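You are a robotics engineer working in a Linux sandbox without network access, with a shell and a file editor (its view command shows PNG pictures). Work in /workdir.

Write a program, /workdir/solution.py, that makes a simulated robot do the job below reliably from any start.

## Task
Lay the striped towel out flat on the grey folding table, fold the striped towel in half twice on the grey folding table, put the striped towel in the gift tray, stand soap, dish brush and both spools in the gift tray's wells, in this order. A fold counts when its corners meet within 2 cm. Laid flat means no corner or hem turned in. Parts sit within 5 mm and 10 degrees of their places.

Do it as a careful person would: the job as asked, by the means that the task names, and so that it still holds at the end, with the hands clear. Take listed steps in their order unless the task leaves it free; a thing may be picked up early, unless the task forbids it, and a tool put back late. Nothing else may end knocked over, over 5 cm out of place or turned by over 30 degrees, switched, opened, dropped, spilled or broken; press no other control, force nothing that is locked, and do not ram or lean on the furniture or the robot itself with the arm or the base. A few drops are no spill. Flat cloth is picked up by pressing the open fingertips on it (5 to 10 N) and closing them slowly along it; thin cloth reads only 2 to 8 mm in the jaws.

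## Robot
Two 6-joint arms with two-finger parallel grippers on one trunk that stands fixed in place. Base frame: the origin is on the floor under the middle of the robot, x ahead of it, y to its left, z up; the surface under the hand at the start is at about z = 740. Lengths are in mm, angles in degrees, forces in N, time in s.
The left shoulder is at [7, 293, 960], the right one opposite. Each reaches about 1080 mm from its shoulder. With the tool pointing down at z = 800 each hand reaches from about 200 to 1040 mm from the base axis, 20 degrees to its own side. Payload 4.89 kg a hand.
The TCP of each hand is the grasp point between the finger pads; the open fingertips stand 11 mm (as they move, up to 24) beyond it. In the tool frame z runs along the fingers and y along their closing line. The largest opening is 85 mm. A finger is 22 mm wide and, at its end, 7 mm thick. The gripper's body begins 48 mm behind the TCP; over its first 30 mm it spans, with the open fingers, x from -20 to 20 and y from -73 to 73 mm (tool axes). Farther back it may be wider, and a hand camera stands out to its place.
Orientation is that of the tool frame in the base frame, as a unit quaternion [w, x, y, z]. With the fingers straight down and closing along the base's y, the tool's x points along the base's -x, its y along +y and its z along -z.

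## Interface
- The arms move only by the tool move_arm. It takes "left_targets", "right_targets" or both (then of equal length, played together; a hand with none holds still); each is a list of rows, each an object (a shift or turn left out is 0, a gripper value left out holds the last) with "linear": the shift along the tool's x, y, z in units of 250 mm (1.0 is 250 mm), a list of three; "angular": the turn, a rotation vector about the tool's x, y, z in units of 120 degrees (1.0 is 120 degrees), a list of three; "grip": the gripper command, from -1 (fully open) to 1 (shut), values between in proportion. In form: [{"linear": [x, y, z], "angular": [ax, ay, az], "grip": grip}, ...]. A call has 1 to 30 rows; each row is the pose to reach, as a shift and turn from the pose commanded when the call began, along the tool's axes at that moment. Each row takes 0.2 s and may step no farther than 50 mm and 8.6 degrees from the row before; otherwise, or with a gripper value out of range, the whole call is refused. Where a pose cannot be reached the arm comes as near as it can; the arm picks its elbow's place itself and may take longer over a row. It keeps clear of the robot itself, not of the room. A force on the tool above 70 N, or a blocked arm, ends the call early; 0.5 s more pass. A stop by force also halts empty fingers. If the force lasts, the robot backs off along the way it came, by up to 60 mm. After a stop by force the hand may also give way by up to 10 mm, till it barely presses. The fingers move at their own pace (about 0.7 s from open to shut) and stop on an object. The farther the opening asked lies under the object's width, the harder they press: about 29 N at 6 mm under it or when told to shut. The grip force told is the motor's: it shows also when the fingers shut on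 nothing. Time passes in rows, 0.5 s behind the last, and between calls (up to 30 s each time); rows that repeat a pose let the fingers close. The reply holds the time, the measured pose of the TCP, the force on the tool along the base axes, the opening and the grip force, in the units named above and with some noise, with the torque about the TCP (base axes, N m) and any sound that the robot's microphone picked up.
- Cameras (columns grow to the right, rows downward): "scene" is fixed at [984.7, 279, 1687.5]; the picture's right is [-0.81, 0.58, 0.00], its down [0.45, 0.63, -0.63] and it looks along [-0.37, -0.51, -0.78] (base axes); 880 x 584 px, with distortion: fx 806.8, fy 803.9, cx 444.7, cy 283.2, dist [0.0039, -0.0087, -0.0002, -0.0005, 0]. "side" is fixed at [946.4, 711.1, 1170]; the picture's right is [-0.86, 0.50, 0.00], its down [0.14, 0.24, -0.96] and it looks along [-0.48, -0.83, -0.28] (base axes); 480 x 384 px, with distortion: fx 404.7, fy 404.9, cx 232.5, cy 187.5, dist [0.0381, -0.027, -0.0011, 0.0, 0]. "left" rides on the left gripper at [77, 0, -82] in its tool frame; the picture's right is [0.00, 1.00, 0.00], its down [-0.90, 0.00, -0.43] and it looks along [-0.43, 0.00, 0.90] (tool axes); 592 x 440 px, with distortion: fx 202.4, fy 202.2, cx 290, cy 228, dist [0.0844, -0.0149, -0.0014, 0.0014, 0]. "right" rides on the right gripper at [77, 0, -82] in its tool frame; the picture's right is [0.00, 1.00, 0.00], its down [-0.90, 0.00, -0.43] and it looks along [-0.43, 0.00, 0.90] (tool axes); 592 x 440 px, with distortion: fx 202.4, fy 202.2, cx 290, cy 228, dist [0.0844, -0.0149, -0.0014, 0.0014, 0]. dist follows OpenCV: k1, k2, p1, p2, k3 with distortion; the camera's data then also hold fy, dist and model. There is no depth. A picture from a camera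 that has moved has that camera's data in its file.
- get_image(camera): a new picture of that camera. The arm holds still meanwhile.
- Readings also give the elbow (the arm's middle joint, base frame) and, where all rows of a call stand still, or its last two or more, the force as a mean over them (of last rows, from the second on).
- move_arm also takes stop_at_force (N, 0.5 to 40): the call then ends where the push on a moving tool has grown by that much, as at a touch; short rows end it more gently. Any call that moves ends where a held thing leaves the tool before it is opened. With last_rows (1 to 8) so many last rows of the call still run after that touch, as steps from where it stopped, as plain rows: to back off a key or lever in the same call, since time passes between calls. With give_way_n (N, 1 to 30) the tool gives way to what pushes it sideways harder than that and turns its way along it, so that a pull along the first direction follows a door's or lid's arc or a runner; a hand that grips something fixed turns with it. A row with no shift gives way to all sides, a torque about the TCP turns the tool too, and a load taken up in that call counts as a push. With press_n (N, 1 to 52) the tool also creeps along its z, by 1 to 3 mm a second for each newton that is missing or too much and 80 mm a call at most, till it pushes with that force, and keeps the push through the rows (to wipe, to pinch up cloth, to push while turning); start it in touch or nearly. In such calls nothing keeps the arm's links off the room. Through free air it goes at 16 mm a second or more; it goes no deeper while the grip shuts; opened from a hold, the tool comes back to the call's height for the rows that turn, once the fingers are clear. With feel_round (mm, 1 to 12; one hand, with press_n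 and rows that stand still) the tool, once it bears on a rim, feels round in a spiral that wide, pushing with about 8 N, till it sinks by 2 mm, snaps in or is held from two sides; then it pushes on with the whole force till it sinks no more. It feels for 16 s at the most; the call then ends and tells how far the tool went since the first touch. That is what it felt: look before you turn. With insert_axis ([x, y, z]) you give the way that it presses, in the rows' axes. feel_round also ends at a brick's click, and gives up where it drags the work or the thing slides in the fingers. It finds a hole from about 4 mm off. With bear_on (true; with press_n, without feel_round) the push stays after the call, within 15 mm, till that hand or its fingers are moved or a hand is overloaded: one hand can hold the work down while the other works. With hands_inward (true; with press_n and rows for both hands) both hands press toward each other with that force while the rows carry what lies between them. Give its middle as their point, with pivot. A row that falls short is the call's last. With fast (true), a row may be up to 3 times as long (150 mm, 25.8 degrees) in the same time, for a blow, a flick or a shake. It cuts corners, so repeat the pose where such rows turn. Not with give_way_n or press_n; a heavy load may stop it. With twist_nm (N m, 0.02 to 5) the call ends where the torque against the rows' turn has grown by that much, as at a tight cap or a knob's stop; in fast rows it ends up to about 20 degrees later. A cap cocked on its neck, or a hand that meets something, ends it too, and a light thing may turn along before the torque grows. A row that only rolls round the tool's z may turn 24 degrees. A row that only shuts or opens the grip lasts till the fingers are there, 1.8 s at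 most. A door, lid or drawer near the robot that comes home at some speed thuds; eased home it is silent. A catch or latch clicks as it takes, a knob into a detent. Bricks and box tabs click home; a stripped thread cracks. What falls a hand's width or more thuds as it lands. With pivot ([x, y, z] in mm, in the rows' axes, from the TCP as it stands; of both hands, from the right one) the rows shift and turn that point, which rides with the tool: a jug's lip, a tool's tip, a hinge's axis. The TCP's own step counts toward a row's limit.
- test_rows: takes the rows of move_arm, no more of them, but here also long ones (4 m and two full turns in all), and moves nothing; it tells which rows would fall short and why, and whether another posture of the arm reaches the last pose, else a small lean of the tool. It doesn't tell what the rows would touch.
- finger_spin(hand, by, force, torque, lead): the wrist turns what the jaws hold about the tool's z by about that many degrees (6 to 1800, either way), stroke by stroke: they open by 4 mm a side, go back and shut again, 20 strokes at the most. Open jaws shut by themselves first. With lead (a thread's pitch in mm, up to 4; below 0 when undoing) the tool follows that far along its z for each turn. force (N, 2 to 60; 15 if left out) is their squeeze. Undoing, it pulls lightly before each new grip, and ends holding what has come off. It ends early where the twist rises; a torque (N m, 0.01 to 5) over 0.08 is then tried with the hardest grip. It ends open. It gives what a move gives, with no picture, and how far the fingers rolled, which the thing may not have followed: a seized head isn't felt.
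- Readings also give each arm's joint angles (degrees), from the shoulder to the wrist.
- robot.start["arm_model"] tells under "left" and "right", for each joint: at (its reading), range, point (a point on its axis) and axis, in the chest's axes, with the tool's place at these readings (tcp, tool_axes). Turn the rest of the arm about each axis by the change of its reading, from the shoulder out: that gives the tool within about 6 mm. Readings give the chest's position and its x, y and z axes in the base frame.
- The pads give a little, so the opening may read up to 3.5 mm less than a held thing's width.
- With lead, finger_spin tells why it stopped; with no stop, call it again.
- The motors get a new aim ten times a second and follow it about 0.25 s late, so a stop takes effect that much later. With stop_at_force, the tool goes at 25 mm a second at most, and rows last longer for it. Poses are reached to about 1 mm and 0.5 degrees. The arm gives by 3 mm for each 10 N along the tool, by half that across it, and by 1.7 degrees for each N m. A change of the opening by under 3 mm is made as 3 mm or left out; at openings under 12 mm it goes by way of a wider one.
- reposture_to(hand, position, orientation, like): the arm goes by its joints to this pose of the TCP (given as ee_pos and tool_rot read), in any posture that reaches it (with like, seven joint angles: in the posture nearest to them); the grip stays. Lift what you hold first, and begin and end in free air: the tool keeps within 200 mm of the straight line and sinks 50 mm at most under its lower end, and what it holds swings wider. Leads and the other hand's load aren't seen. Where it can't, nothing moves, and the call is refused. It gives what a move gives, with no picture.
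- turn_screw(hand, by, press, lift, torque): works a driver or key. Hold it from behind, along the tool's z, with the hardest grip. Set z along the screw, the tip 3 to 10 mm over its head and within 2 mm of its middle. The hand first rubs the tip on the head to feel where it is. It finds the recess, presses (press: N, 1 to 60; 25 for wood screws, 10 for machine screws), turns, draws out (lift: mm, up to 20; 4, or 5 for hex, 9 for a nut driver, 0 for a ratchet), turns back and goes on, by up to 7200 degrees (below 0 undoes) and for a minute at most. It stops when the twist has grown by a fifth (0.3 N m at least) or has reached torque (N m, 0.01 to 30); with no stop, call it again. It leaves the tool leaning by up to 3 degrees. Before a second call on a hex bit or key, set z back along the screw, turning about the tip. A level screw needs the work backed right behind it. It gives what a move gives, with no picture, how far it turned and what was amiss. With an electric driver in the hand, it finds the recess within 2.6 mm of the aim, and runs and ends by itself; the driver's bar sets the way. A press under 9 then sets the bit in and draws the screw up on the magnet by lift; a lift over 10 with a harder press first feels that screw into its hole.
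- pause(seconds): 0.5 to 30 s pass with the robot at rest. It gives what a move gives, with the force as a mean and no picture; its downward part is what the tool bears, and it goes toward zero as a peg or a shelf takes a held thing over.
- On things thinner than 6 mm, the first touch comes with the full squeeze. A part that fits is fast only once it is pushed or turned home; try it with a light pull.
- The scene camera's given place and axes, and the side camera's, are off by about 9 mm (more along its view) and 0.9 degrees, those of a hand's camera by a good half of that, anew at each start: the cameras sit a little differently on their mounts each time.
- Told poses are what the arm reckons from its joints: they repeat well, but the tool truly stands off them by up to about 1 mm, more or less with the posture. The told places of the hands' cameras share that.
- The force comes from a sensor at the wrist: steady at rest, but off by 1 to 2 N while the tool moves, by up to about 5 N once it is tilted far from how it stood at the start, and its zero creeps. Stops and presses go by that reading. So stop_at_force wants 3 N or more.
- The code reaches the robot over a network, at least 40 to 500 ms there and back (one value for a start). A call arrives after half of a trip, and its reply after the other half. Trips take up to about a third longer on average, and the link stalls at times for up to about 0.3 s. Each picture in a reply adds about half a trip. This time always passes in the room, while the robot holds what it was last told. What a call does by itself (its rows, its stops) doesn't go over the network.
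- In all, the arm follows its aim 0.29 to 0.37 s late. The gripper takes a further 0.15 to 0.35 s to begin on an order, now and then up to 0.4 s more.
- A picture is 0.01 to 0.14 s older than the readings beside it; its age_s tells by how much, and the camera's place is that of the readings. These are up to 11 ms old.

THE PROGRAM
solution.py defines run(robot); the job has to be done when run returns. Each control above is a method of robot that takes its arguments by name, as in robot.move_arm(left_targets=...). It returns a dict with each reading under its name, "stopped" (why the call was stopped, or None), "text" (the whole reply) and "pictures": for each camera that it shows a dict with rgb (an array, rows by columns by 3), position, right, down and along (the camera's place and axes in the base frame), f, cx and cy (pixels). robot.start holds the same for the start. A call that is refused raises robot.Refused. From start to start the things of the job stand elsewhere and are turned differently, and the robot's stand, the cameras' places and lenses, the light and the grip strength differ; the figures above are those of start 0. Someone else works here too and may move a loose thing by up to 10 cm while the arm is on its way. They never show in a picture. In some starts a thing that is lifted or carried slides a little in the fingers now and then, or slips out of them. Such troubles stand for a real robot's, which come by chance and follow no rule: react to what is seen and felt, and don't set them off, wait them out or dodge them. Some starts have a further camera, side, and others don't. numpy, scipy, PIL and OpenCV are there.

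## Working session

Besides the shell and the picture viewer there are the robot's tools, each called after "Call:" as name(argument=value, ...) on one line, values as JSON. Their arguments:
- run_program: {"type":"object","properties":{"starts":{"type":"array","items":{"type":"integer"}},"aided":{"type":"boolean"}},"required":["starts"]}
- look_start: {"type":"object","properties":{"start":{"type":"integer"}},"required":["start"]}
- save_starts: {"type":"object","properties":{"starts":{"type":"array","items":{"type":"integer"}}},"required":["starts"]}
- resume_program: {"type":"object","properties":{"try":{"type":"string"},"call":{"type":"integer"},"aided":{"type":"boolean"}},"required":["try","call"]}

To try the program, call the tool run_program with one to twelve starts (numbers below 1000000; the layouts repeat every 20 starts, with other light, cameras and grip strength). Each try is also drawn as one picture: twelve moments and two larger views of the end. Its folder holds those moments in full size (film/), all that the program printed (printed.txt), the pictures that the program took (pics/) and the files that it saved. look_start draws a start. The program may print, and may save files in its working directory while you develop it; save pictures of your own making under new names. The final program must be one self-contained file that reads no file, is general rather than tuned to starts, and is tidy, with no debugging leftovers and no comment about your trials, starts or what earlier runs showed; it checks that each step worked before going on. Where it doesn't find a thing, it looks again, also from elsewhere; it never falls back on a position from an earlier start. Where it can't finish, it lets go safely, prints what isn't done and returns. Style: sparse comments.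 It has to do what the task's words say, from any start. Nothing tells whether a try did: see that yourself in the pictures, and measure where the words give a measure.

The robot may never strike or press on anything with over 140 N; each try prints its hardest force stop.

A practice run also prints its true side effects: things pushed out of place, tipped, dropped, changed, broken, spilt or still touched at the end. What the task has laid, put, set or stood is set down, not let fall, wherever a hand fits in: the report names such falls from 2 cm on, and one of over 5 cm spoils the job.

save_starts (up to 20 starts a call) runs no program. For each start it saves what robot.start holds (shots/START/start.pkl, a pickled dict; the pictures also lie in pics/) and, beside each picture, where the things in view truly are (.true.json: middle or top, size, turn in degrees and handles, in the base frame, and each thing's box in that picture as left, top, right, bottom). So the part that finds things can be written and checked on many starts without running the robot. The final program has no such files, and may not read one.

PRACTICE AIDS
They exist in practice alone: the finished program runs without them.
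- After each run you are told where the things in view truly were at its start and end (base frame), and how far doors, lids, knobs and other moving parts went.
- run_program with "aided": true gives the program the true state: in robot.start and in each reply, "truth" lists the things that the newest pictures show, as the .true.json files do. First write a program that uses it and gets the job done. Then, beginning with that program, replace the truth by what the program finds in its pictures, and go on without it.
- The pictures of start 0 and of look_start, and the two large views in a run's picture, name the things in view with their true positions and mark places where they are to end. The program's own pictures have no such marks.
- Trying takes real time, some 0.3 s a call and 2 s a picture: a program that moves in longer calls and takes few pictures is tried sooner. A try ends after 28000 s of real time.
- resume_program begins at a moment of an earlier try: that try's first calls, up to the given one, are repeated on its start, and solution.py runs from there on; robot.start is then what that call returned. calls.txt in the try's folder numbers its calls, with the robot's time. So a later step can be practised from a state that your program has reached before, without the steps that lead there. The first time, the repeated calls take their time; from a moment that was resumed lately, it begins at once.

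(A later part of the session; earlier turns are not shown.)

Call:
run_program(starts=[0,1,3,4,5,6,8,9,13,16,17,19], aided=true)

```text
start 0: the program ran to its end; ended at 60 s after 35 calls; force stops 0; side effects: towel is still touched; picture: runs/015_start0/film.png
truly, at the start (base frame, mm): striped towel middle [558.0, -14.0, 760.0], its own corners [[542.0, 93.0, 741.0], [626.0, -5.0, 741.0], [462.0, -39.0, 741.0], [627.0, 32.0, 744.0]], 19% lying open; grey folding table top [688.0, 53.0, 740.0], turned -90.0 degrees; gift tray top [508.0, -312.0, 745.0], turned -90.0 degrees; round soap middle [530.0, -500.0, 757.0], turned -119.0 degrees; dish brush middle [845.0, -483.0, 771.0], turned 74.0 degrees; yarn spool middle [667.0, -540.0, 765.0], turned -45.0 degrees; yarn spool middle [865.0, -356.0, 765.0], turned -21.0 degrees; gift tray middle [542.0, -312.0, 752.0], turned -90.0 degrees
truly, at the end (base frame, mm): striped towel middle [539.0, 224.0, 748.0], its own corners [[546.0, 384.0, 741.0], [601.0, 64.0, 741.0], [461.0, 23.0, 748.0], [610.0, 225.0, 754.0]], 45% lying open; grey folding table top [688.0, 53.0, 740.0], turned -90.0 degrees; gift tray top [508.0, -312.0, 745.0], turned -90.0 degrees; round soap middle [530.0, -500.0, 757.0], turned -119.0 degrees; dish brush middle [845.0, -483.0, 771.0], turned 74.0 degrees; yarn spool middle [667.0, -540.0, 765.0], turned -45.0 degrees; yarn spool middle [865.0, -356.0, 765.0], turned -21.0 degrees; yellow baby jumper middle [878.0, 429.0, 765.0], its own corners (two of the hem, then the upper outer ends) [[836.0, 500.0, 742.0], [943.0, 319.0, 745.0], [929.0, 458.0, 744.0], [920.0, 457.0, 741.0]], the middle of its top edge [915.0, 486.0, 755.0], 21% lying open; gift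 tray middle [542.0, -312.0, 752.0], turned -90.0 degrees
19 top 803.0 sides [129. 167. 180. 105.]
  [2.9|1.6s] n=10 {} None l p[ 419.9  379.8 1019.4] e[-0.1 -0.2 -0.6] f[ 0.5 -0.5 -0.4] w85.2 gf0 r p[ 419.7 -330.1 1020. ] e[-0.3 -0.1  0. ] f[ 0.1 -0.5 -0.2] w85.2 gf0
  [5.4|1.5s] n=9 {} None r p[588.5 -13.7 964.7] e[-1.4  0.2 -0.6] f[ 0.1 -0.2 -0.1] w85.2 gf0
  look right 1.3s
  [7.0|1.4s] n=4 {} None r p[534.4 -18.3 900.3] e[-0.5 -0.3  0.1] f[1.1 0.1 0.1] w85.2 gf0
  look right 0.8s
  [9.3|1.3s] n=7 {} None r p[533.4  50.6 906.5] e[-0.6 -0.2  0.7] f[ 1.1 -0.2 -0.2] w85.2 gf0
  look right 0.7s
  [11.8|1.8s] n=8 {} None r p[590.9   8.9 896.6] e[-1.3 -0.5  0.3] f[-0.5 -0.2  0.4] w85.2 gf0
  look right 2.0s
  [14.2|1.7s] n=8 {} None r p[612.8  52.5 949.5] e[-0.7  0.2 -0.2] f[-0.3 -0.7  0.1] w85.2 gf0
  look right 0.8s
  [17.2|1.5s] n=10 {} None r p[ 419.4 -329.8 1019.6] e[-0.6  0.2 -0.4] f[ 0.1  0.1 -0.3] w85.2 gf0
  [19.9|2.1s] n=10 {} None l p[590.6 -14.5 965.1] e[-0.7 -0.3 -0.5] f[ 0.2  0.1 -0.5] w85.2 gf0
  look left 0.8s
  [21.6|1.2s] n=4 {} None l p[536.  -10.2 901.5] e[-0.   0.1  0.4] f[ 0.3 -0.9 -0.8] w85.2 gf0
  look left 0.8s
  [23.8|1.7s] n=7 {} None l p[534.1 -80.4 906.1] e[-0.6 -0.3  0.1] f[ 0.7 -0.2  0.1] w85.2 gf0
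  look left 1.4s
  [26.3|1.5s] n=8 {} None l p[592.  -39.3 896.9] e[ 0.1 -0.6  0. ] f[-0.1  0.8 -0.5] w85.2 gf0
  look left 0.8s
  [28.7|1.5s] n=8 {} None l p[614.  -81.8 949.2] e[-0.4 -0.3 -0.4] f[-0.1  0.3  0.1] w85.2 gf0
  look left 0.7s
  [32.0|2.9s] n=12 {} None l p[ 418.6  379.4 1019.2] e[-1.4 -0.6 -0.8] f[ 0.1  0.9 -0.3] w85.2 gf0
  [34.7|1.9s] n=9 {} None l p[556.1  60.4 899.6] e[ 0.1 -0.6 -0.4] f[0.1 0.9 0.1] w85.2 gf0
  look left 1.1s
  [36.3|2.3s] n=4 {} None l p[556.   60.8 769.8] e[ 0.  -0.2 -0.1] f[-0.3 -0.3  0.4] w45.2 gf0
  [38.5|7.4s] n=4 {'press_n': 9} None l p[556.3  60.5 765.9] e[ 0.3 -0.5 -4. ] f[-1.1  0.3  8.4] w44.4 gf1
  [46.0|23.2s] n=5 {'press_n': 9} None l p[556.9  60.8 768. ] e[0.6 0.3 4.8] f[ 0.  -0.4  9.3] w3.6 gf5
  look left 1.8s
  [50.4|18.2s] n=17 {} None l p[ 558.6  -23.3 1172.1] e[-1.4  0.  -1.2] f[ 0.8 -0.6 -0.4] w3.6 gf4
  [54.3|15.3s] n=16 {} None l p[558.6 380.3 788.8] e[-1.4  0.3 -1.2] f[ 0.3  0.2 -0.3] w3.6 gf5
TOWEL  [[545, 384, 741], [601, 64, 741], [461, 23, 749], [610, 225, 755]] open 0.45 top 787.0 sides [325. 146. 251. 172.]
  [57.9|10.5s] n=10 {} None r p[580.   49.  990.8] e[ 0.  -1.   0.8] f[ 0.  -0.7  0. ] w85.2 gf0
  look right 1.2s
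  [60.2|5.8s] n=3 {} None r p[640.  -19.8 920.3] e[0.  0.2 0.3] f[0.2 0.  0.1] w85.2 gf0
  look right 1.5s

start 1: the program ran to its end; ended at 69 s after 35 calls; force stops 0; side effects: towel is still touched; picture: runs/015_start1/film.png
truly, at the start (base frame, mm): striped towel middle [583.0, 37.0, 765.0], its own corners [[544.0, 165.0, 741.0], [637.0, 73.0, 741.0], [491.0, -15.0, 760.0], [664.0, 56.0, 741.0]], 21% lying open; grey folding table top [738.0, 103.0, 740.0], turned -90.0 degrees; gift tray top [558.0, -262.0, 745.0], turned -90.0 degrees; round soap middle [782.0, -384.0, 757.0], turned -3.0 degrees; dish brush middle [697.0, -489.0, 771.0], turned 167.0 degrees; yarn spool middle [510.0, -518.0, 765.0], turned 41.0 degrees; yarn spool middle [568.0, -479.0, 765.0], turned 11.0 degrees; gift tray middle [592.0, -262.0, 752.0], turned -90.0 degrees
truly, at the end (base frame, mm): striped towel middle [590.0, 195.0, 748.0], its own corners [[542.0, 377.0, 741.0], [516.0, 112.0, 741.0], [600.0, -30.0, 745.0], [534.0, 198.0, 744.0]], 44% lying open; grey folding table top [738.0, 103.0, 740.0], turned -90.0 degrees; gift tray top [558.0, -262.0, 745.0], turned -90.0 degrees; round soap middle [782.0, -384.0, 757.0], turned -3.0 degrees; dish brush middle [697.0, -489.0, 771.0], turned 167.0 degrees; yarn spool middle [510.0, -518.0, 765.0], turned 41.0 degrees; yarn spool middle [568.0, -479.0, 765.0], turned 11.0 degrees; gift tray middle [592.0, -262.0, 752.0], turned -90.0 degrees; yellow baby jumper middle [928.0, 479.0, 765.0], its own corners (two of the hem, then the upper outer ends) [[886.0, 550.0, 742.0], [993.0, 369.0, 745.0], [979.0, 508.0, 744.0], [970.0, 507.0, 741.0]], the middle of its top edge [965.0, 536.0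, 755.0], 21% lying open
.21 top 824.0 sides [131. 172. 188. 162.]
  [2.9|1.7s] n=10 {} None l p[ 419.6  379.2 1019.7] e[-0.4 -0.8 -0.3] f[-0.3 -0.1 -0.3] w85.1 gf0 r p[ 419.5 -330.5 1019.9] e[-0.5 -0.5 -0.1] f[ 0.3  0.8 -0.2] w85.1 gf0
  [6.7|1.9s] n=10 {} None r p[616.4  35.1 965.7] e[ 0.5 -1.3  0.1] f[0.4 0.3 0.2] w85.1 gf0
  look right 1.4s
  [9.7|1.6s] n=4 {} None r p[561.8  32.  901.3] e[ 1.  -0.5  0.4] f[ 0.1 -0.6 -0.9] w85.1 gf0
  look right 1.2s
  [12.3|1.4s] n=7 {} None r p[560.6 102.3 906.3] e[ 0.6 -0.  -0. ] f[ 0.4 -0.4 -0.7] w85.1 gf0
  look right 1.1s
  [15.1|1.6s] n=8 {} None r p[618.   61.2 896.5] e[ 0.3 -0.3 -0.1] f[0.6 0.1 0.2] w85.1 gf0
  look right 1.5s
  [18.0|1.6s] n=8 {} None r p[639.5 102.9 949.2] e[-0.2 -0.8 -0.5] f[ 0.7  0.  -0.3] w85.1 gf0
  look right 1.3s
  [21.5|2.2s] n=11 {} None r p[ 419.6 -329.7 1019.6] e[-0.4  0.3 -0.4] f[0.3 0.2 0.7] w85.1 gf0
  [25.0|1.9s] n=9 {} None l p[614.9  38.7 966.1] e[0.1 0.9 0.7] f[-0.1  0.  -0.9] w85.1 gf0
  look left 1.3s
  [28.0|1.7s] n=4 {} None l p[560.3  42.2 899.9] e[ 0.3  0.3 -0.4] f[-0.5  0.1 -0.2] w85.1 gf0
  look left 0.9s
  [30.6|1.5s] n=7 {} None l p[560.2 -27.3 906.6] e[ 0.6 -0.1  0.4] f[-0.6  0.9 -0.2] w85.1 gf0
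  look left 1.5s
  [33.4|1.7s] n=8 {} None l p[618.5  13.3 896. ] e[ 0.4 -0.2 -0.2] f[ 0.6 -0.5 -0.6] w85.1 gf0
  look left 0.9s
  [36.2|1.7s] n=8 {} None l p[639.5 -28.7 949.3] e[ 0.3  0.  -0.5] f[ 0.3  0.3 -0.9] w85.1 gf0
  look left 1.3s
  [39.9|2.5s] n=11 {} None l p[ 419.9  379.4 1019.3] e[-0.1 -0.6 -0.7] f[0.1 0.  0. ] w85.1 gf0
  [42.4|2.0s] n=7 {} None l p[558.  132.5 900.3] e[ 0.  -0.5  0.3] f[-0.3  0.1  0.1] w85.1 gf0
  look left 1.5s
  [44.4|2.8s] n=4 {} None l p[558.8 132.9 769.7] e[ 0.8 -0.1 -0.2] f[ 0.3 -0.1  0.5] w45.3 gf0
  [46.9|6.7s] n=4 {'press_n': 9} None l p[559.2 132.4 765.5] e[ 1.2 -0.6 -4.4] f[-1.3 -0.6  9.6] w45.5 gf2
  [54.8|28.0s] n=5 {'press_n': 9} None l p[559.  132.8 768.7] e[-0.2  0.4  5.9] f[-0.7 -0.6  7.5] w3.2 gf6
  look left 2.7s
  [59.4|17.7s] n=17 {} None l p[ 559.4  -23.5 1172.9] e[-0.6 -0.2 -0.4] f[-0.4 -0.3 -0.3] w2.8 gf5
  [63.5|13.1s] n=16 {} None l p[558.9 380.5 789.2] e[-1.1  0.5 -0.8] f[-0.3 -0.1 -0.2] w2.8 gf5
TOWEL  [[542, 377, 741], [516, 112, 741], [600, -30, 745], [534, 198, 744]] open 0.44 top 774.0 sides [266. 165. 237. 179.]
  [66.6|8.4s] n=10 {} None r p[580.3  49.7 989.7] e[ 0.3 -0.3 -0.3] f[ 0.4 -0.2  0.3] w85.1 gf0
  look right 1.5s
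  [68.5|3.4s] n=3 {} None r p[640.9 -20.4 920. ] e[ 0.9 -0.4  0. ] f[0.3 0.5 0.3] w85.1 gf0
  look right 1.4s

start 3: the program ran to its end; ended at 61 s after 35 calls; force stops 0; side effects: towel is still touched; picture: runs/015_start3/film.png
truly, at the start (base frame, mm): striped towel middle [665.0, 2.0, 764.0], its own corners [[622.0, 120.0, 741.0], [712.0, 42.0, 741.0], [582.0, -105.0, 763.0], [713.0, 42.0, 743.0]], 25% lying open; grey folding table top [788.0, 103.0, 740.0], turned -90.0 degrees; gift tray top [608.0, -262.0, 745.0], turned -90.0 degrees; round soap middle [809.0, -458.0, 757.0], turned 72.0 degrees; dish brush middle [586.0, -489.0, 771.0], turned -163.0 degrees; yarn spool middle [507.0, -483.0, 765.0], turned -162.0 degrees; yarn spool middle [728.0, -487.0, 765.0], turned -148.0 degrees; gift tray middle [642.0, -262.0, 752.0], turned -90.0 degrees
truly, at the end (base frame, mm): striped towel middle [591.0, 246.0, 752.0], its own corners [[542.0, 390.0, 741.0], [552.0, 167.0, 741.0], [594.0, 45.0, 746.0], [533.0, 209.0, 741.0]], 34% lying open; grey folding table top [788.0, 103.0, 740.0], turned -90.0 degrees; gift tray top [608.0, -262.0, 745.0], turned -90.0 degrees; round soap middle [809.0, -458.0, 757.0], turned 72.0 degrees; dish brush middle [586.0, -489.0, 771.0], turned -163.0 degrees; yarn spool middle [507.0, -483.0, 765.0], turned -162.0 degrees; yarn spool middle [728.0, -487.0, 765.0], turned -148.0 degrees; gift tray middle [642.0, -262.0, 752.0], turned -90.0 degrees; yellow baby jumper middle [978.0, 479.0, 765.0], its own corners (two of the hem, then the upper outer ends) [[936.0, 550.0, 742.0], [1043.0, 369.0, 745.0], [1029.0, 508.0, 744.0], [1020.0, 507.0, 741.0]], the middle of its top edge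 [1015.0, 536.0, 755.0], 21% lying open
820.0 sides [119. 197. 198. 120.]
  [2.7|2.1s] n=9 {} None l p[ 419.3  379.5 1019.9] e[-0.7 -0.5 -0.1] f[ 0.7 -0.6 -0.5] w85.3 gf0 r p[ 419.4 -329.9 1020.3] e[-0.6  0.1  0.3] f[ 0.  -0.2 -0.1] w85.3 gf0
  [6.3|3.0s] n=10 {} None r p[697.1   1.9 965.8] e[ 0.3 -0.5  0.4] f[-0.2  0.4  0. ] w85.3 gf0
  look right 1.4s
  [8.8|1.6s] n=4 {} None r p[642.5  -2.5 900.7] e[ 0.8 -0.9  0.4] f[ 0.6 -0.3 -0.6] w85.3 gf0
  look right 0.8s
  [11.2|1.4s] n=7 {} None r p[641.3  66.7 906.3] e[ 0.6 -0.2  0.5] f[-0.3 -0.3  0.8] w85.3 gf0
  look right 0.7s
  [13.7|2.1s] n=8 {} None r p[699.6  25.1 896.5] e[ 0.7 -0.1  0. ] f[0.6 0.1 0.3] w85.3 gf0
  look right 1.7s
  [16.4|1.5s] n=8 {} None r p[721.5  68.6 950.5] e[1.3 0.1 0.7] f[-0.3  0.3  0.4] w85.3 gf0
  look right 1.3s
  [19.8|2.6s] n=12 {} None r p[ 419.5 -330.4 1019.7] e[-0.5 -0.4 -0.3] f[ 0.5  0.1 -0.6] w85.3 gf0
  [22.9|2.2s] n=11 {} None l p[697.9   1.1 965.1] e[-0.1 -0.6 -0.4] f[ 0.   0.  -0.5] w85.3 gf0
  look left 1.2s
  [24.6|1.1s] n=4 {} None l p[642.8   5.1 901.6] e[ 0.  -0.5  0.7] f[-0.6  0.5  0.4] w85.3 gf0
  look left 0.8s
  [26.9|1.5s] n=7 {} None l p[641.4 -63.8 905.8] e[-0.   0.  -0.1] f[ 0.7  0.1 -0.4] w85.3 gf0
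  look left 0.7s
  [29.4|1.4s] n=8 {} None l p[698.7 -22.5 897.1] e[-0.1 -0.1  0.4] f[-0.2 -0.6 -0.4] w85.3 gf0
  look left 1.4s
  [32.0|2.0s] n=8 {} None l p[721.4 -65.5 949.4] e[ 0.3 -0.2 -0.2] f[ 0.1 -0.6 -1.1] w85.3 gf0
  look left 0.8s
  [35.8|2.5s] n=13 {} None l p[ 419.7  379.2 1019.3] e[-0.3 -0.8 -0.7] f[ 0.2 -0.5 -0.7] w85.3 gf0
  [38.4|2.6s] n=9 {} None l p[636.5  87.1 899.6] e[ 0.5 -0.9 -0.4] f[-0.1 -0.6 -0.9] w85.3 gf0
  look left 0.7s
  [40.1|3.0s] n=4 {} None l p[636.4  87.6 770. ] e[ 0.4 -0.4  0.1] f[-0.7  0.2  0. ] w45.1 gf0
  [41.7|4.7s] n=4 {'press_n': 9} None l p[636.2  87.5 764.5] e[ 0.2 -0.5 -5.4] f[-0.5 -0.3  8.3] w46.4 gf1
  [46.4|20.9s] n=5 {'press_n': 9} None l p[636.7  88.3 768.4] e[0.5 0.8 6.6] f[0.8 0.5 8.7] w3.6 gf21
  look left 1.6s
  [50.8|15.4s] n=17 {} None l p[ 558.3  -24.4 1171.7] e[-1.7 -1.1 -1.6] f[-0.2 -0.5 -0.2] w3.6 gf21
  [54.7|12.4s] n=16 {} None l p[559.1 380.  788.2] e[-0.9  0.  -1.8] f[ 0.  -0.5  0.1] w3.6 gf21
TOWEL  [[541, 388, 741], [552, 167, 741], [594, 45, 746], [533, 208, 741]] open 0.34 top 786.0 sides [221. 129. 174. 180.]
  [58.3|7.7s] n=10 {} None r p[580.9  49.3 990.2] e[ 0.9 -0.7  0.2] f[-0.4 -0.1 -0.3] w85.3 gf0
  look right 1.7s
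  [60.7|4.1s] n=3 {} None r p[639.8 -20.5 920.4] e[-0.2 -0.5  0.4] f[ 0.5 -0.1 -0.1] w85.3 gf0
  look right 1.0s

start 4: the program ran to its end; ended at 53 s after 35 calls; force stops 0; side effects: towel is still touched; picture: runs/015_start4/film.png
truly, at the start (base frame, mm): striped towel middle [488.0, 21.0, 760.0], its own corners [[451.0, 143.0, 741.0], [535.0, 72.0, 741.0], [397.0, -31.0, 762.0], [589.0, 65.0, 741.0]], 27% lying open; grey folding table top [688.0, 103.0, 740.0], turned -90.0 degrees; gift tray top [508.0, -262.0, 745.0], turned -90.0 degrees; round soap middle [761.0, -429.0, 757.0], turned 94.0 degrees; dish brush middle [665.0, -501.0, 771.0], turned 72.0 degrees; yarn spool middle [390.0, -474.0, 765.0], turned 177.0 degrees; yarn spool middle [509.0, -494.0, 765.0], turned 98.0 degrees; gift tray middle [542.0, -262.0, 752.0], turned -90.0 degrees
truly, at the end (base frame, mm): striped towel middle [576.0, 232.0, 752.0], its own corners [[552.0, 408.0, 743.0], [643.0, 110.0, 741.0], [546.0, 60.0, 742.0], [629.0, 215.0, 762.0]], 33% lying open; grey folding table top [688.0, 103.0, 740.0], turned -90.0 degrees; gift tray top [508.0, -262.0, 745.0], turned -90.0 degrees; round soap middle [761.0, -429.0, 757.0], turned 94.0 degrees; dish brush middle [665.0, -501.0, 771.0], turned 72.0 degrees; yarn spool middle [390.0, -474.0, 765.0], turned 177.0 degrees; yarn spool middle [509.0, -494.0, 765.0], turned 98.0 degrees; gift tray middle [542.0, -262.0, 752.0], turned -90.0 degrees; yellow baby jumper middle [878.0, 479.0, 765.0], its own corners (two of the hem, then the upper outer ends) [[836.0, 550.0, 742.0], [943.0, 369.0, 745.0], [929.0, 508.0, 744.0], [920.0, 507.0, 741.0]], the middle of its top edge [915.0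, 536.0, 755.0], 21% lying open
.0 sides [110. 173. 216. 159.]
  [2.6|1.7s] n=9 {} None l p[ 419.9  379.2 1019.7] e[-0.1 -0.8 -0.3] f[-0.4 -0.4  0.6] w85.2 gf0 r p[ 419.9 -330.2 1020. ] e[-0.1 -0.2  0. ] f[ 0.4 -0.3 -0.4] w85.2 gf0
  [5.1|1.5s] n=9 {} None r p[519.7  21.4 966.1] e[-0.3  0.3  0.6] f[-0.1 -0.3  0.3] w85.2 gf0
  look right 1.4s
  [6.7|0.8s] n=4 {} None r p[465.5  17.  901. ] e[ 0.5 -0.   0.5] f[ 1.2  0.4 -0.9] w85.2 gf0
  look right 0.7s
  [9.0|1.2s] n=7 {} None r p[463.7  85.5 906.5] e[-0.3 -0.5  0.5] f[ 1.4  0.2 -0.8] w85.2 gf0
  look right 0.8s
  [11.5|1.8s] n=8 {} None r p[522.6  44.2 896.8] e[ 0.4 -0.3  0.2] f[-0.5 -0.3  1.1] w85.2 gf0
  look right 2.5s
  [14.0|1.7s] n=8 {} None r p[543.5  87.2 950.2] e[-0.2 -0.3  0.3] f[-0.1  0.6  1.1] w85.2 gf0
  look right 0.8s
  [16.8|1.9s] n=10 {} None r p[ 419.7 -329.7 1019.6] e[-0.3  0.3 -0.4] f[-0.1 -0.1 -0.3] w85.2 gf0
  [19.4|2.2s] n=9 {} None l p[521.3  20.1 965.7] e[ 0.4 -0.5  0.3] f[-0.5  0.   0.5] w85.2 gf0
  look left 0.7s
  [21.0|1.1s] n=4 {} None l p[465.9  24.1 901.4] e[ 0.2 -0.4  0.6] f[ 0.2 -0.2  1.4] w85.2 gf0
  look left 0.7s
  [23.3|1.3s] n=7 {} None l p[464.5 -45.5 906. ] e[ 0.2 -0.7  0.2] f[ 0.7 -0.5  0.6] w85.2 gf0
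  look left 1.1s
  [25.7|1.5s] n=8 {} None l p[522.   -3.4 896.7] e[ 0.3 -0.1  0.1] f[-0.3  0.3  0.1] w85.2 gf0
  look left 0.8s
  [28.1|2.0s] n=8 {} None l p[544.3 -46.7 949.4] e[ 0.3 -0.4 -0.1] f[ 0.2 -0.6 -0.7] w85.2 gf0
  look left 0.7s
  [31.1|1.9s] n=10 {} None l p[ 419.8  379.  1019.9] e[-0.2 -1.  -0.1] f[0.  0.  0.2] w85.2 gf0
  [33.3|2.0s] n=7 {} None l p[465.3 110.2 900.1] e[ 0.3 -0.8  0.1] f[-0.2 -0.1  0. ] w85.2 gf0
  look left 0.7s
  [34.9|2.6s] n=4 {} None l p[465.1 110.8 769.9] e[ 0.1 -0.2 -0. ] f[-0.2  0.5  0.7] w45.3 gf0
  [37.3|6.4s] n=4 {'press_n': 9} None l p[465.7 109.2 765.2] e[ 0.7 -1.8 -4.7] f[-1.5 -1.3  9.7] w45.9 gf2
  [40.7|12.7s] n=5 {'press_n': 9} None l p[465.6 109.6 768.2] e[-0.1  0.4  5.7] f[ 0.1 -0.2  9.4] w2.8 gf34
  look left 1.1s
  [44.9|15.7s] n=17 {} None l p[ 558.9  -22.  1173.1] e[-1.1  1.3 -0.2] f[-0.2 -0.2  0.3] w2.8 gf34
  [48.9|16.8s] n=16 {} None l p[559.1 380.6 788.8] e[-0.9  0.6 -1.2] f[-0.3 -0.6 -0.2] w2.8 gf34
TOWEL  [[552, 407, 742], [643, 110, 741], [546, 59, 743], [629, 215, 762]] open 0.33 top 790.0 sides [311. 110. 178. 208.]
  [51.7|7.0s] n=10 {} None r p[579.5  50.2 989.8] e[-0.5  0.2 -0.2] f[-0.2  0.6 -0.2] w85.2 gf0
  look right 1.5s
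  [53.1|3.1s] n=3 {} None r p[640.3 -20.1 920.1] e[ 0.3 -0.1  0.1] f[0.2 0.9 0. ] w85.2 gf0
  look right 0.8s

start 5: the program ran to its end; ended at 64 s after 35 calls; force stops 0; side effects: towel is still touched; picture: runs/015_start5/film.png
truly, at the start (base frame, mm): striped towel middle [613.0, 53.0, 764.0], its own corners [[554.0, 149.0, 741.0], [664.0, 82.0, 741.0], [523.0, -2.0, 741.0], [615.0, 147.0, 763.0]], 19% lying open; grey folding table top [738.0, 103.0, 740.0], turned -90.0 degrees; gift tray top [558.0, -262.0, 745.0], turned -90.0 degrees; round soap middle [822.0, -435.0, 757.0], turned 140.0 degrees; dish brush middle [583.0, -441.0, 771.0], turned -10.0 degrees; yarn spool middle [517.0, -545.0, 765.0], turned -147.0 degrees; yarn spool middle [750.0, -428.0, 765.0], turned -102.0 degrees; gift tray middle [592.0, -262.0, 752.0], turned -90.0 degrees
truly, at the end (base frame, mm): striped towel middle [563.0, 213.0, 753.0], its own corners [[541.0, 379.0, 766.0], [611.0, 104.0, 744.0], [543.0, -10.0, 741.0], [618.0, 285.0, 742.0]], 35% lying open; grey folding table top [738.0, 103.0, 740.0], turned -90.0 degrees; gift tray top [558.0, -262.0, 745.0], turned -90.0 degrees; round soap middle [822.0, -435.0, 757.0], turned 140.0 degrees; dish brush middle [583.0, -441.0, 771.0], turned -10.0 degrees; yarn spool middle [517.0, -545.0, 765.0], turned -147.0 degrees; yarn spool middle [750.0, -428.0, 765.0], turned -102.0 degrees; gift tray middle [592.0, -262.0, 752.0], turned -90.0 degrees; yellow baby jumper middle [928.0, 479.0, 765.0], its own corners (two of the hem, then the upper outer ends) [[886.0, 550.0, 742.0], [993.0, 369.0, 745.0], [979.0, 508.0, 744.0], [970.0, 507.0, 741.0]], the middle of its top edge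 [965.0, 536.0, 755.0], 21% lying open
815.0 sides [129. 164. 176.  65.]
  [2.2|1.6s] n=7 {} None l p[ 419.5  378.7 1019.5] e[-0.5 -1.3 -0.5] f[-0.7  0.3 -0.1] w85.2 gf0 r p[ 420.2 -330.3 1019.9] e[ 0.2 -0.3 -0.1] f[ 0.3  0.1 -0.3] w85.2 gf0
  [5.9|2.8s] n=10 {} None r p[645.4  52.1 965.8] e[ 0.6 -1.   0.3] f[0.  0.3 0.3] w85.2 gf0
  look right 1.7s
  [8.6|1.4s] n=4 {} None r p[590.2  48.9 900.9] e[ 0.4 -0.2  0.5] f[ 0.1 -0.6  0.9] w85.2 gf0
  look right 0.7s
  [11.0|1.3s] n=7 {} None r p[589.  117.4 906. ] e[ 0.1 -0.4  0. ] f[-0.4 -0.4  0.5] w85.2 gf0
  look right 1.1s
  [13.6|1.5s] n=8 {} None r p[647.3  75.8 896.9] e[ 0.1 -0.5  0.4] f[-0.1 -0.3 -0.4] w85.2 gf0
  look right 1.4s
  [16.2|1.4s] n=8 {} None r p[669.4 119.2 950.2] e[ 0.9 -0.1  0.3] f[-0.3 -0.4  0. ] w85.2 gf0
  look right 1.1s
  [20.5|2.6s] n=12 {} None r p[ 420.6 -330.5 1019.8] e[ 0.6 -0.5 -0.2] f[-0.5  0.2 -0.4] w85.2 gf0
  [24.0|2.1s] n=9 {} None l p[646.3  53.3 965.6] e[ 0.5 -0.   0. ] f[-1.1  0.4  0.5] w85.2 gf0
  look left 1.7s
  [26.6|1.8s] n=4 {} None l p[590.7  57.1 901.2] e[ 0.  -0.1  0.3] f[-0.7  0.3 -2.5] w85.2 gf0
  look left 0.8s
  [29.0|1.4s] n=7 {} None l p[590.  -13.1 906.6] e[ 0.2 -0.7  0.4] f[-0.7  0.6 -2.1] w85.2 gf0
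  look left 1.2s
  [31.6|1.6s] n=8 {} None l p[647.6  28.4 896.3] e[ 0.1 -0.3 -0.3] f[-0.2  0.   2. ] w85.2 gf0
  look left 0.8s
  [34.2|1.4s] n=8 {} None l p[670.  -14.7 949.7] e[ 0.5 -0.9 -0. ] f[-0.4  1.   0.6] w85.2 gf0
  look left 1.3s
  [37.6|2.8s] n=11 {} None l p[ 419.7  379.1 1019.2] e[-0.3 -0.9 -0.8] f[-0.9  0.5  0.1] w85.2 gf0
  [40.1|2.1s] n=8 {} None l p[568.6 116.2 899.7] e[ 0.6 -0.8 -0.3] f[-1.3 -0.2  0.4] w85.2 gf0
  look left 1.3s
  [41.9|2.4s] n=4 {} None l p[568.  116.3 769.9] e[ 0.  -0.7 -0. ] f[-0.2  0.5  0.8] w45.2 gf0
  [43.5|4.5s] n=4 {'press_n': 9} None l p[568.2 115.9 764.2] e[ 0.2 -1.1 -5.7] f[-1.3  0.2  6.1] w45.6 gf1
  [50.9|25.7s] n=5 {'press_n': 9} None l p[568.6 116.3 766.1] e[0.4 0.4 4.6] f[0.8 0.8 7.1] w3.2 gf5
  look left 1.9s
  [55.5|16.9s] n=17 {} None l p[ 559.9  -23.7 1172.7] e[-0.1 -0.4 -0.6] f[-0.3  0.2  0. ] w3.2 gf4
  [59.5|13.9s] n=16 {} None l p[559.6 380.4 788.7] e[-0.4  0.4 -1.3] f[-0.1 -0.3  0.3] w3.2 gf5
TOWEL  [[541, 380, 766], [610, 103, 744], [543, -10, 741], [618, 285, 742]] open 0.35 top 792.0 sides [286. 131. 304. 125.]
  [62.2|8.9s] n=10 {} None r p[580.   50.1 989.9] e[ 0.   0.1 -0.1] f[ 0.2 -0.1  0.6] w85.2 gf0
  look right 1.3s
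  [63.8|3.9s] n=3 {} None r p[640.6 -20.9 920.5] e[ 0.6 -0.9  0.5] f[-0.3  0.3 -0.2] w85.2 gf0
  look right 1.2s

start 6: the program ran to its end; ended at 57 s after 35 calls; force stops 0; side effects: towel is still touched; picture: runs/015_start6/film.png
truly, at the start (base frame, mm): striped towel middle [473.0, 77.0, 766.0], its own corners [[435.0, 194.0, 741.0], [527.0, 121.0, 741.0], [378.0, -21.0, 753.0], [488.0, 140.0, 786.0]], 21% lying open; grey folding table top [688.0, 103.0, 740.0], turned -90.0 degrees; gift tray top [508.0, -262.0, 745.0], turned -90.0 degrees; round soap middle [685.0, -524.0, 757.0], turned 175.0 degrees; dish brush middle [557.0, -495.0, 771.0], turned 165.0 degrees; yarn spool middle [425.0, -516.0, 765.0], turned 87.0 degrees; yarn spool middle [372.0, -435.0, 765.0], turned -117.0 degrees; gift tray middle [542.0, -262.0, 752.0], turned -90.0 degrees
truly, at the end (base frame, mm): striped towel middle [583.0, 265.0, 754.0], its own corners [[538.0, 385.0, 750.0], [611.0, 248.0, 741.0], [561.0, 79.0, 741.0], [577.0, 183.0, 753.0]], 26% lying open; grey folding table top [688.0, 103.0, 740.0], turned -90.0 degrees; gift tray top [508.0, -262.0, 745.0], turned -90.0 degrees; round soap middle [685.0, -524.0, 757.0], turned 175.0 degrees; dish brush middle [557.0, -495.0, 771.0], turned 165.0 degrees; yarn spool middle [425.0, -516.0, 765.0], turned 87.0 degrees; yarn spool middle [372.0, -435.0, 765.0], turned -117.0 degrees; gift tray middle [542.0, -262.0, 752.0], turned -90.0 degrees; yellow baby jumper middle [878.0, 479.0, 765.0], its own corners (two of the hem, then the upper outer ends) [[836.0, 550.0, 742.0], [943.0, 369.0, 745.0], [929.0, 508.0, 744.0], [920.0, 507.0, 741.0]], the middle of its top edge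 [915.0, 536.0, 755.0], 21% lying open
 0.21 top 818.0 sides [117. 206. 198.  88.]
  [2.6|1.4s] n=9 {} None l p[ 420.3  379.2 1020.1] e[ 0.3 -0.8  0.1] f[-0.4 -0.5 -0.2] w85.1 gf0 r p[ 420.3 -329.8 1020. ] e[0.3 0.2 0. ] f[ 0.3 -0.2  0.4] w85.1 gf0
  [5.6|1.9s] n=10 {} None r p[503.9  77.2 965.4] e[-0.8  0.1 -0.1] f[ 0.2 -0.5  0.4] w85.1 gf0
  look right 1.4s
  [7.5|1.1s] n=4 {} None r p[449.8  72.7 901. ] e[ 0.1 -0.3  0.7] f[ 0.4 -0.8  1.9] w85.1 gf0
  look right 1.3s
  [10.0|1.5s] n=7 {} None r p[449.1 141.2 906.4] e[ 0.3 -0.5  0.4] f[-0.3 -0.1  1. ] w85.1 gf0
  look right 0.8s
  [12.7|1.8s] n=8 {} None r p[507.6 100.3 897.2] e[0.4 0.1 0.7] f[-0.2  0.7  0. ] w85.1 gf0
  look right 2.1s
  [15.7|1.6s] n=8 {} None r p[528.8 142.9 950. ] e[ 0.3 -0.3  0.1] f[ 0.5 -0.1 -0.9] w85.1 gf0
  look right 0.8s
  [19.1|2.2s] n=11 {} None r p[ 419.7 -329.9 1019.9] e[-0.3  0.1 -0.1] f[ 0.3  0.  -0.3] w85.1 gf0
  [21.6|2.5s] n=8 {} None l p[506.   76.5 964.9] e[-0.2 -0.5 -0.3] f[0.2 0.3 0.1] w85.1 gf0
  look left 0.8s
  [23.5|1.4s] n=4 {} None l p[451.3  81.1 900.6] e[ 0.1  0.2 -0.1] f[-0.1 -0.4 -0.5] w85.1 gf0
  look left 0.8s
  [26.0|1.9s] n=7 {} None l p[450.   11.4 905.9] e[0.1 0.2 0.2] f[ 0.3 -0.1 -1.4] w85.1 gf0
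  look left 1.3s
  [28.7|1.5s] n=8 {} None l p[506.8  52.5 896.8] e[-0.2  0.2  0.4] f[-0.1  0.4  1. ] w85.1 gf0
  look left 0.8s
  [31.4|1.7s] n=8 {} None l p[529.8   9.5 949.5] e[ 0.4 -0.3  0.2] f[ 0.4  0.4 -0.1] w85.1 gf0
  look left 1.5s
  [34.2|1.7s] n=9 {} None l p[ 419.8  380.  1019.6] e[-0.2  0.  -0.4] f[ 0.1 -0.1 -0.1] w85.1 gf0
  [36.3|1.4s] n=6 {} None l p[448.7 161.3 900.1] e[-0.3 -0.7  0.1] f[0.3 0.4 0.2] w85.1 gf0
  look left 0.8s
  [38.2|2.8s] n=4 {} None l p[449.1 161.6 770. ] e[ 0.1 -0.4  0.1] f[-0.2  0.7  0.8] w45.2 gf0
  [39.8|4.5s] n=4 {'press_n': 9} None l p[449.4 161.6 764.4] e[ 0.4 -0.4 -5.5] f[-0.6  0.6  5.3] w45.5 gf0
  [43.0|11.3s] n=5 {'press_n': 9} None l p[450.4 161.3 766.8] e[ 1.  -0.3  5.1] f[0.7 1.  9.8] w6.5 gf18
  look left 2.2s
  [47.5|18.4s] n=17 {} None l p[ 558.1  -39.7 1199.3] e[-1.9  0.3 -0.7] f[ 0.   0.1 -0.6] w4.9 gf14
  [51.7|17.8s] n=17 {} None l p[559.1 380.8 789.2] e[-0.9  0.8 -0.8] f[ 0.6 -0.3 -0.1] w4.9 gf15
TOWEL  [[538, 385, 750], [611, 248, 741], [561, 79, 741], [577, 183, 753]] open 0.26 top 795.0 sides [155. 176. 106. 206.]
  [54.5|10.7s] n=10 {} None r p[579.6  50.  990.5] e[-0.4  0.   0.5] f[ 0.1 -0.4  0. ] w85.1 gf0
  look right 1.4s
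  [56.2|4.3s] n=3 {} None r p[639.6 -20.1 920.2] e[-0.4 -0.1  0.2] f[0.5 0.1 0.2] w85.1 gf0
  look right 1.5s

start 8: the program ran to its end; ended at 59 s after 35 calls; force stops 0; side effects: towel is still touched; picture: runs/015_start8/film.png
truly, at the start (base frame, mm): striped towel middle [596.0, 103.0, 760.0], its own corners [[502.0, 185.0, 741.0], [617.0, 165.0, 741.0], [560.0, 25.0, 741.0], [629.0, 169.0, 742.0]], 25% lying open; grey folding table top [738.0, 103.0, 740.0], turned -90.0 degrees; gift tray top [558.0, -262.0, 745.0], turned -90.0 degrees; round soap middle [700.0, -461.0, 757.0], turned 89.0 degrees; dish brush middle [625.0, -488.0, 771.0], turned 24.0 degrees; yarn spool middle [537.0, -507.0, 765.0], turned 150.0 degrees; yarn spool middle [459.0, -421.0, 765.0], turned 4.0 degrees; gift tray middle [592.0, -262.0, 752.0], turned -90.0 degrees
truly, at the end (base frame, mm): striped towel middle [578.0, 184.0, 749.0], its own corners [[551.0, 359.0, 753.0], [589.0, 38.0, 743.0], [563.0, 89.0, 741.0], [692.0, 218.0, 748.0]], 40% lying open; grey folding table top [738.0, 103.0, 740.0], turned -90.0 degrees; gift tray top [558.0, -262.0, 745.0], turned -90.0 degrees; round soap middle [700.0, -461.0, 757.0], turned 89.0 degrees; dish brush middle [625.0, -488.0, 771.0], turned 24.0 degrees; yarn spool middle [537.0, -507.0, 765.0], turned 150.0 degrees; yarn spool middle [459.0, -421.0, 765.0], turned 4.0 degrees; folded baby jumper middle [574.0, 651.0, 777.0], turned -89.0 degrees; folded baby jumper middle [574.0, 655.0, 802.0], turned -90.0 degrees; folded baby jumper middle [578.0, 655.0, 752.0], turned -91.0 degrees; gift tray middle [592.0, -262.0, 752.0], turned -90.0 degrees; yellow baby jumper middle [928.0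, 479.0, 765.0], its own corners (two of the hem, then the upper outer ends) [[887.0, 550.0, 742.0], [994.0, 368.0, 745.0], [979.0, 508.0, 744.0], [971.0, 507.0, 741.0]], the middle of its top edge [965.0, 535.0, 755.0], 21% lying open
en 0.25 top 804.0 sides [117. 151. 160. 128.]
  [2.7|1.8s] n=9 {} None l p[ 419.   379.9 1020.1] e[-1.  -0.1  0.1] f[0.3 0.3 0.1] w85.2 gf0 r p[ 419.9 -329.6 1019.7] e[-0.1  0.4 -0.3] f[ 0.3  0.3 -0.2] w85.2 gf0
  [5.6|1.7s] n=11 {} None r p[627.9 103.  965.2] e[ 0.   0.  -0.3] f[-0.8  0.4  0. ] w85.2 gf0
  look right 1.4s
  [7.2|1.3s] n=4 {} None r p[572.9  98.9 900.2] e[ 0.  -0.  -0.2] f[ 0.8  0.6 -0.2] w85.2 gf0
  look right 0.8s
  [9.3|1.6s] n=7 {} None r p[571.7 167.6 905.4] e[-0.3 -0.2 -0.6] f[ 2.1 -0.4 -0.5] w85.2 gf0
  look right 0.7s
  [11.8|1.8s] n=8 {} None r p[630.1 126.  896.8] e[-0.2 -0.4  0.3] f[-2.6  0.7  0.7] w85.2 gf0
  look right 1.7s
  [14.2|1.7s] n=8 {} None r p[648.8 165.1 945.7] e[-2.9 -4.2 -4.2] f[ 0.1 -0.5  0.2] w85.2 gf0
  look right 0.8s
  [18.0|2.5s] n=13 {} None r p[ 420.8 -330.  1021. ] e[0.8 0.  1. ] f[-0.1  0.2 -0.1] w85.2 gf0
  [20.3|2.3s] n=8 {} None l p[629.  102.9 965.8] e[-0.2 -0.4  0.5] f[-0.3  0.3  0.4] w85.2 gf0
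  look left 0.7s
  [21.9|1.0s] n=4 {} None l p[574.1 107.6 901.3] e[-0.1  0.4  0.5] f[0.7 0.6 1. ] w85.2 gf0
  look left 0.8s
  [24.1|1.6s] n=7 {} None l p[573.   37.5 906. ] e[-0.1  0.1  0.1] f[0.8 0.4 0.9] w85.2 gf0
  look left 1.2s
  [26.4|1.5s] n=8 {} None l p[629.7  78.7 896.5] e[-0.6  0.5  0.1] f[-1.6  0.3  0.3] w85.2 gf0
  look left 0.8s
  [28.8|1.6s] n=8 {} None l p[652.3  36.3 949. ] e[-0.4  0.4 -0.4] f[-0.2  0.   0.1] w85.2 gf0
  look left 0.7s
  [31.6|1.5s] n=10 {} None l p[ 419.4  379.3 1019.3] e[-0.6 -0.7 -0.7] f[-0.6  0.1  0. ] w85.2 gf0
  [33.7|2.7s] n=7 {} None l p[515.1 152.9 899.8] e[-0.9 -0.1 -0.2] f[-0.2  0.3  0.6] w85.2 gf0
  look left 0.9s
  [35.5|1.8s] n=4 {} None l p[515.8 152.8 769.9] e[-0.2 -0.2 -0. ] f[-0.3  0.6  1. ] w45.2 gf0
  [37.0|3.0s] n=4 {'press_n': 9} None l p[515.8 153.5 762.4] e[-0.2  0.5 -7.5] f[-0.3  1.5  9.2] w46.0 gf2
  [45.2|21.1s] n=5 {'press_n': 9} None l p[516.4 153.4 765.2] e[ 0.6 -0.1  5.5] f[1.2 1.9 8.9] w2.4 gf6
  look left 1.5s
  [49.4|13.9s] n=17 {} None l p[ 559.3  -24.  1171.7] e[-0.7 -0.7 -1.6] f[ 0.1  0.3 -0.1] w2.0 gf6
  [53.3|12.9s] n=16 {} None l p[559.5 379.5 789.2] e[-0.5 -0.5 -0.8] f[-0.1  0.2  0.5] w2.0 gf6
TOWEL  [[552, 359, 754], [589, 37, 743], [563, 88, 741], [692, 217, 748]] open 0.4 top 784.0 sides [324.  57. 183. 199.]
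  [56.9|11.7s] n=10 {} None r p[580.4  49.6 990.6] e[ 0.4 -0.4  0.6] f[-0.3  0.3 -0.2] w85.2 gf0
  look right 1.0s
  [59.2|5.5s] n=3 {} None r p[640.5 -19.8 920.5] e[0.5 0.2 0.5] f[-0.1 -0.7  0.1] w85.2 gf0
  look right 1.5s

start 9: the program ran to its end; ended at 66 s after 35 calls; force stops 0; side effects: towel is still touched; picture: runs/015_start9/film.png
truly, at the start (base frame, mm): striped towel middle [579.0, -21.0, 762.0], its own corners [[502.0, 84.0, 741.0], [603.0, 45.0, 741.0], [506.0, -117.0, 747.0], [662.0, 24.0, 741.0]], 23% lying open; grey folding table top [738.0, 103.0, 740.0], turned -90.0 degrees; gift tray top [558.0, -262.0, 745.0], turned -90.0 degrees; round soap middle [860.0, -472.0, 757.0], turned 157.0 degrees; dish brush middle [774.0, -472.0, 771.0], turned 66.0 degrees; yarn spool middle [621.0, -457.0, 765.0], turned -164.0 degrees; yarn spool middle [425.0, -507.0, 765.0], turned -87.0 degrees; gift tray middle [592.0, -262.0, 752.0], turned -90.0 degrees
truly, at the end (base frame, mm): striped towel middle [594.0, 191.0, 755.0], its own corners [[550.0, 385.0, 742.0], [602.0, 77.0, 742.0], [660.0, 47.0, 741.0], [685.0, 256.0, 745.0]], 39% lying open; grey folding table top [738.0, 103.0, 740.0], turned -90.0 degrees; gift tray top [558.0, -262.0, 745.0], turned -90.0 degrees; round soap middle [860.0, -472.0, 757.0], turned 157.0 degrees; dish brush middle [774.0, -472.0, 771.0], turned 66.0 degrees; yarn spool middle [621.0, -457.0, 765.0], turned -164.0 degrees; yarn spool middle [425.0, -507.0, 765.0], turned -87.0 degrees; gift tray middle [592.0, -262.0, 752.0], turned -90.0 degrees; yellow baby jumper middle [928.0, 479.0, 765.0], its own corners (two of the hem, then the upper outer ends) [[887.0,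 550.0, 742.0], [994.0, 368.0, 745.0], [979.0, 508.0, 744.0], [971.0, 507.0, 741.0]], the middle of its top edge [965.0, 535.0, 755.0], 21% lying open
7, 747], [662, 24, 741]] open 0.23 top 812.0 sides [108. 189. 210. 171.]
  [2.2|2.1s] n=8 {} None l p[ 419.2  379.5 1019.6] e[-0.8 -0.5 -0.4] f[0.  1.1 0.6] w85.1 gf0 r p[ 419.9 -330.5 1019.4] e[-0.1 -0.5 -0.6] f[0.5 0.4 0.4] w85.1 gf0
  [4.7|2.0s] n=9 {} None r p[611.2 -21.4 965.3] e[ 0.  -0.1 -0. ] f[ 0.6 -0.4  0.3] w85.1 gf0
  look right 0.8s
  [6.2|1.1s] n=4 {} None r p[556.2 -25.6 899.5] e[-0.  -0.3 -0.9] f[ 1.4 -1.1  1.2] w85.1 gf0
  look right 1.5s
  [8.2|1.4s] n=7 {} None r p[555.2  43.6 905. ] e[-0.2 -0.2 -1. ] f[ 1.3 -0.7  0.9] w85.1 gf0
  look right 0.7s
  [10.5|1.3s] n=8 {} None r p[613.2   2.7 896.1] e[-0.3 -0.  -0.2] f[0.6 0.5 0.6] w85.1 gf0
  look right 1.7s
  [12.8|1.6s] n=8 {} None r p[634.6  45.2 949.2] e[-0.4 -0.1 -0.5] f[0.  0.3 0.1] w85.1 gf0
  look right 1.2s
  [16.4|2.4s] n=10 {} None r p[ 420.  -330.  1019.5] e[ 0.   0.  -0.5] f[0.5 0.  0.3] w85.1 gf0
  [19.8|2.3s] n=10 {} None l p[611.9 -19.9 965.5] e[-0.2  0.9  0.3] f[-1.   0.5  0.4] w85.1 gf0
  look left 1.1s
  [21.3|1.0s] n=4 {} None l p[557.  -15.8 901.5] e[-0.   1.1  0.8] f[0.3 1.3 1.3] w85.1 gf0
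  look left 0.7s
  [24.2|1.7s] n=7 {} None l p[555.9 -86.5 906.5] e[-0.   0.1  0.6] f[-0.2  2.3  0.8] w85.1 gf0
  look left 0.7s
  [26.5|1.4s] n=8 {} None l p[613.2 -45.3 896.6] e[-0.   0.3  0.2] f[ 0.5  0.1 -0.7] w85.1 gf0
  look left 1.1s
  [28.8|1.6s] n=8 {} None l p[635.6 -87.8 949.5] e[0.1 0.2 0.2] f[-0.4  0.8 -0.6] w85.1 gf0
  look left 0.7s
  [32.7|2.7s] n=12 {} None l p[ 420.8  379.6 1020.7] e[ 0.8 -0.4  0.7] f[-0.4  0.1  0.6] w85.1 gf0
  [36.0|2.8s] n=9 {} None l p[516.7  52.  900.6] e[0.7 0.  0.6] f[0.1 0.9 0.7] w85.1 gf0
  look left 0.7s
  [38.3|4.4s] n=4 {} None l p[516.3  52.4 770.1] e[0.3 0.4 0.2] f[0.6 0.6 0.8] w45.3 gf0
  [39.7|4.6s] n=4 {'press_n': 9} None l p[516.2  52.2 762.5] e[ 0.2  0.2 -7.4] f[-2.1  0.6  8.9] w45.5 gf2
  [52.3|37.2s] n=5 {'press_n': 9} None l p[517.   51.8 765.4] e[ 0.8 -0.4  5.6] f[1.1 0.1 9.9] w3.2 gf8
  look left 1.5s
  [56.4|12.4s] n=17 {} None l p[ 559.3  -23.4 1172.3] e[-0.7 -0.1 -1. ] f[0.  0.3 0.2] w2.1 gf4
  [60.2|9.7s] n=16 {} None l p[559.  380.9 789.1] e[-1.   0.9 -0.9] f[0.2 0.2 0.3] w1.6 gf43
TOWEL  [[550, 385, 742], [602, 77, 742], [660, 47, 741], [685, 256, 745]] open 0.39 top 808.0 sides [312.  65. 211. 187.]
  [63.7|7.5s] n=10 {} None r p[580.7  48.5 989.6] e[ 0.7 -1.5 -0.4] f[0.  0.1 0.8] w85.1 gf0
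  look right 0.9s
  [65.8|3.8s] n=3 {} None r p[640.  -20.5 919.5] e[ 0.  -0.5 -0.5] f[-0.3 -0.6  0.8] w85.1 gf0
  look right 1.3s

start 13: the program ran to its end; ended at 59 s after 35 calls; force stops 0; side effects: towel is still touched; picture: runs/015_start13/film.png
truly, at the start (base frame, mm): striped towel middle [611.0, -18.0, 767.0], its own corners [[547.0, 82.0, 741.0], [664.0, 14.0, 741.0], [549.0, -84.0, 741.0], [647.0, 41.0, 747.0]], 18% lying open; grey folding table top [738.0, 3.0, 740.0], turned -90.0 degrees; gift tray top [558.0, -362.0, 745.0], turned -90.0 degrees; round soap middle [837.0, -449.0, 757.0], turned -93.0 degrees; dish brush middle [895.0, -533.0, 771.0], turned 164.0 degrees; yarn spool middle [729.0, -585.0, 765.0], turned -127.0 degrees; yarn spool middle [602.0, -597.0, 765.0], turned 14.0 degrees; gift tray middle [592.0, -362.0, 752.0], turned -90.0 degrees
truly, at the end (base frame, mm): striped towel middle [571.0, 212.0, 754.0], its own corners [[542.0, 390.0, 759.0], [643.0, 76.0, 741.0], [577.0, 16.0, 741.0], [612.0, 252.0, 764.0]], 38% lying open; grey folding table top [738.0, 3.0, 740.0], turned -90.0 degrees; gift tray top [558.0, -362.0, 745.0], turned -90.0 degrees; round soap middle [837.0, -449.0, 757.0], turned -93.0 degrees; dish brush middle [895.0, -533.0, 771.0], turned 164.0 degrees; yarn spool middle [729.0, -585.0, 765.0], turned -127.0 degrees; yarn spool middle [602.0, -597.0, 765.0], turned 14.0 degrees; folded baby jumper middle [573.0, 555.0, 802.0], turned -90.0 degrees; yellow baby jumper middle [928.0, 379.0, 765.0], its own corners (two of the hem, then the upper outer ends) [[886.0, 450.0, 742.0], [993.0, 269.0, 745.0], [979.0, 408.0, 744.0], [970.0, 407.0, 741.0]], the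 middle of its top edge [965.0, 436.0, 755.0], 21% lying open; gift tray middle [592.0, -362.0, 752.0], turned -90.0 degrees
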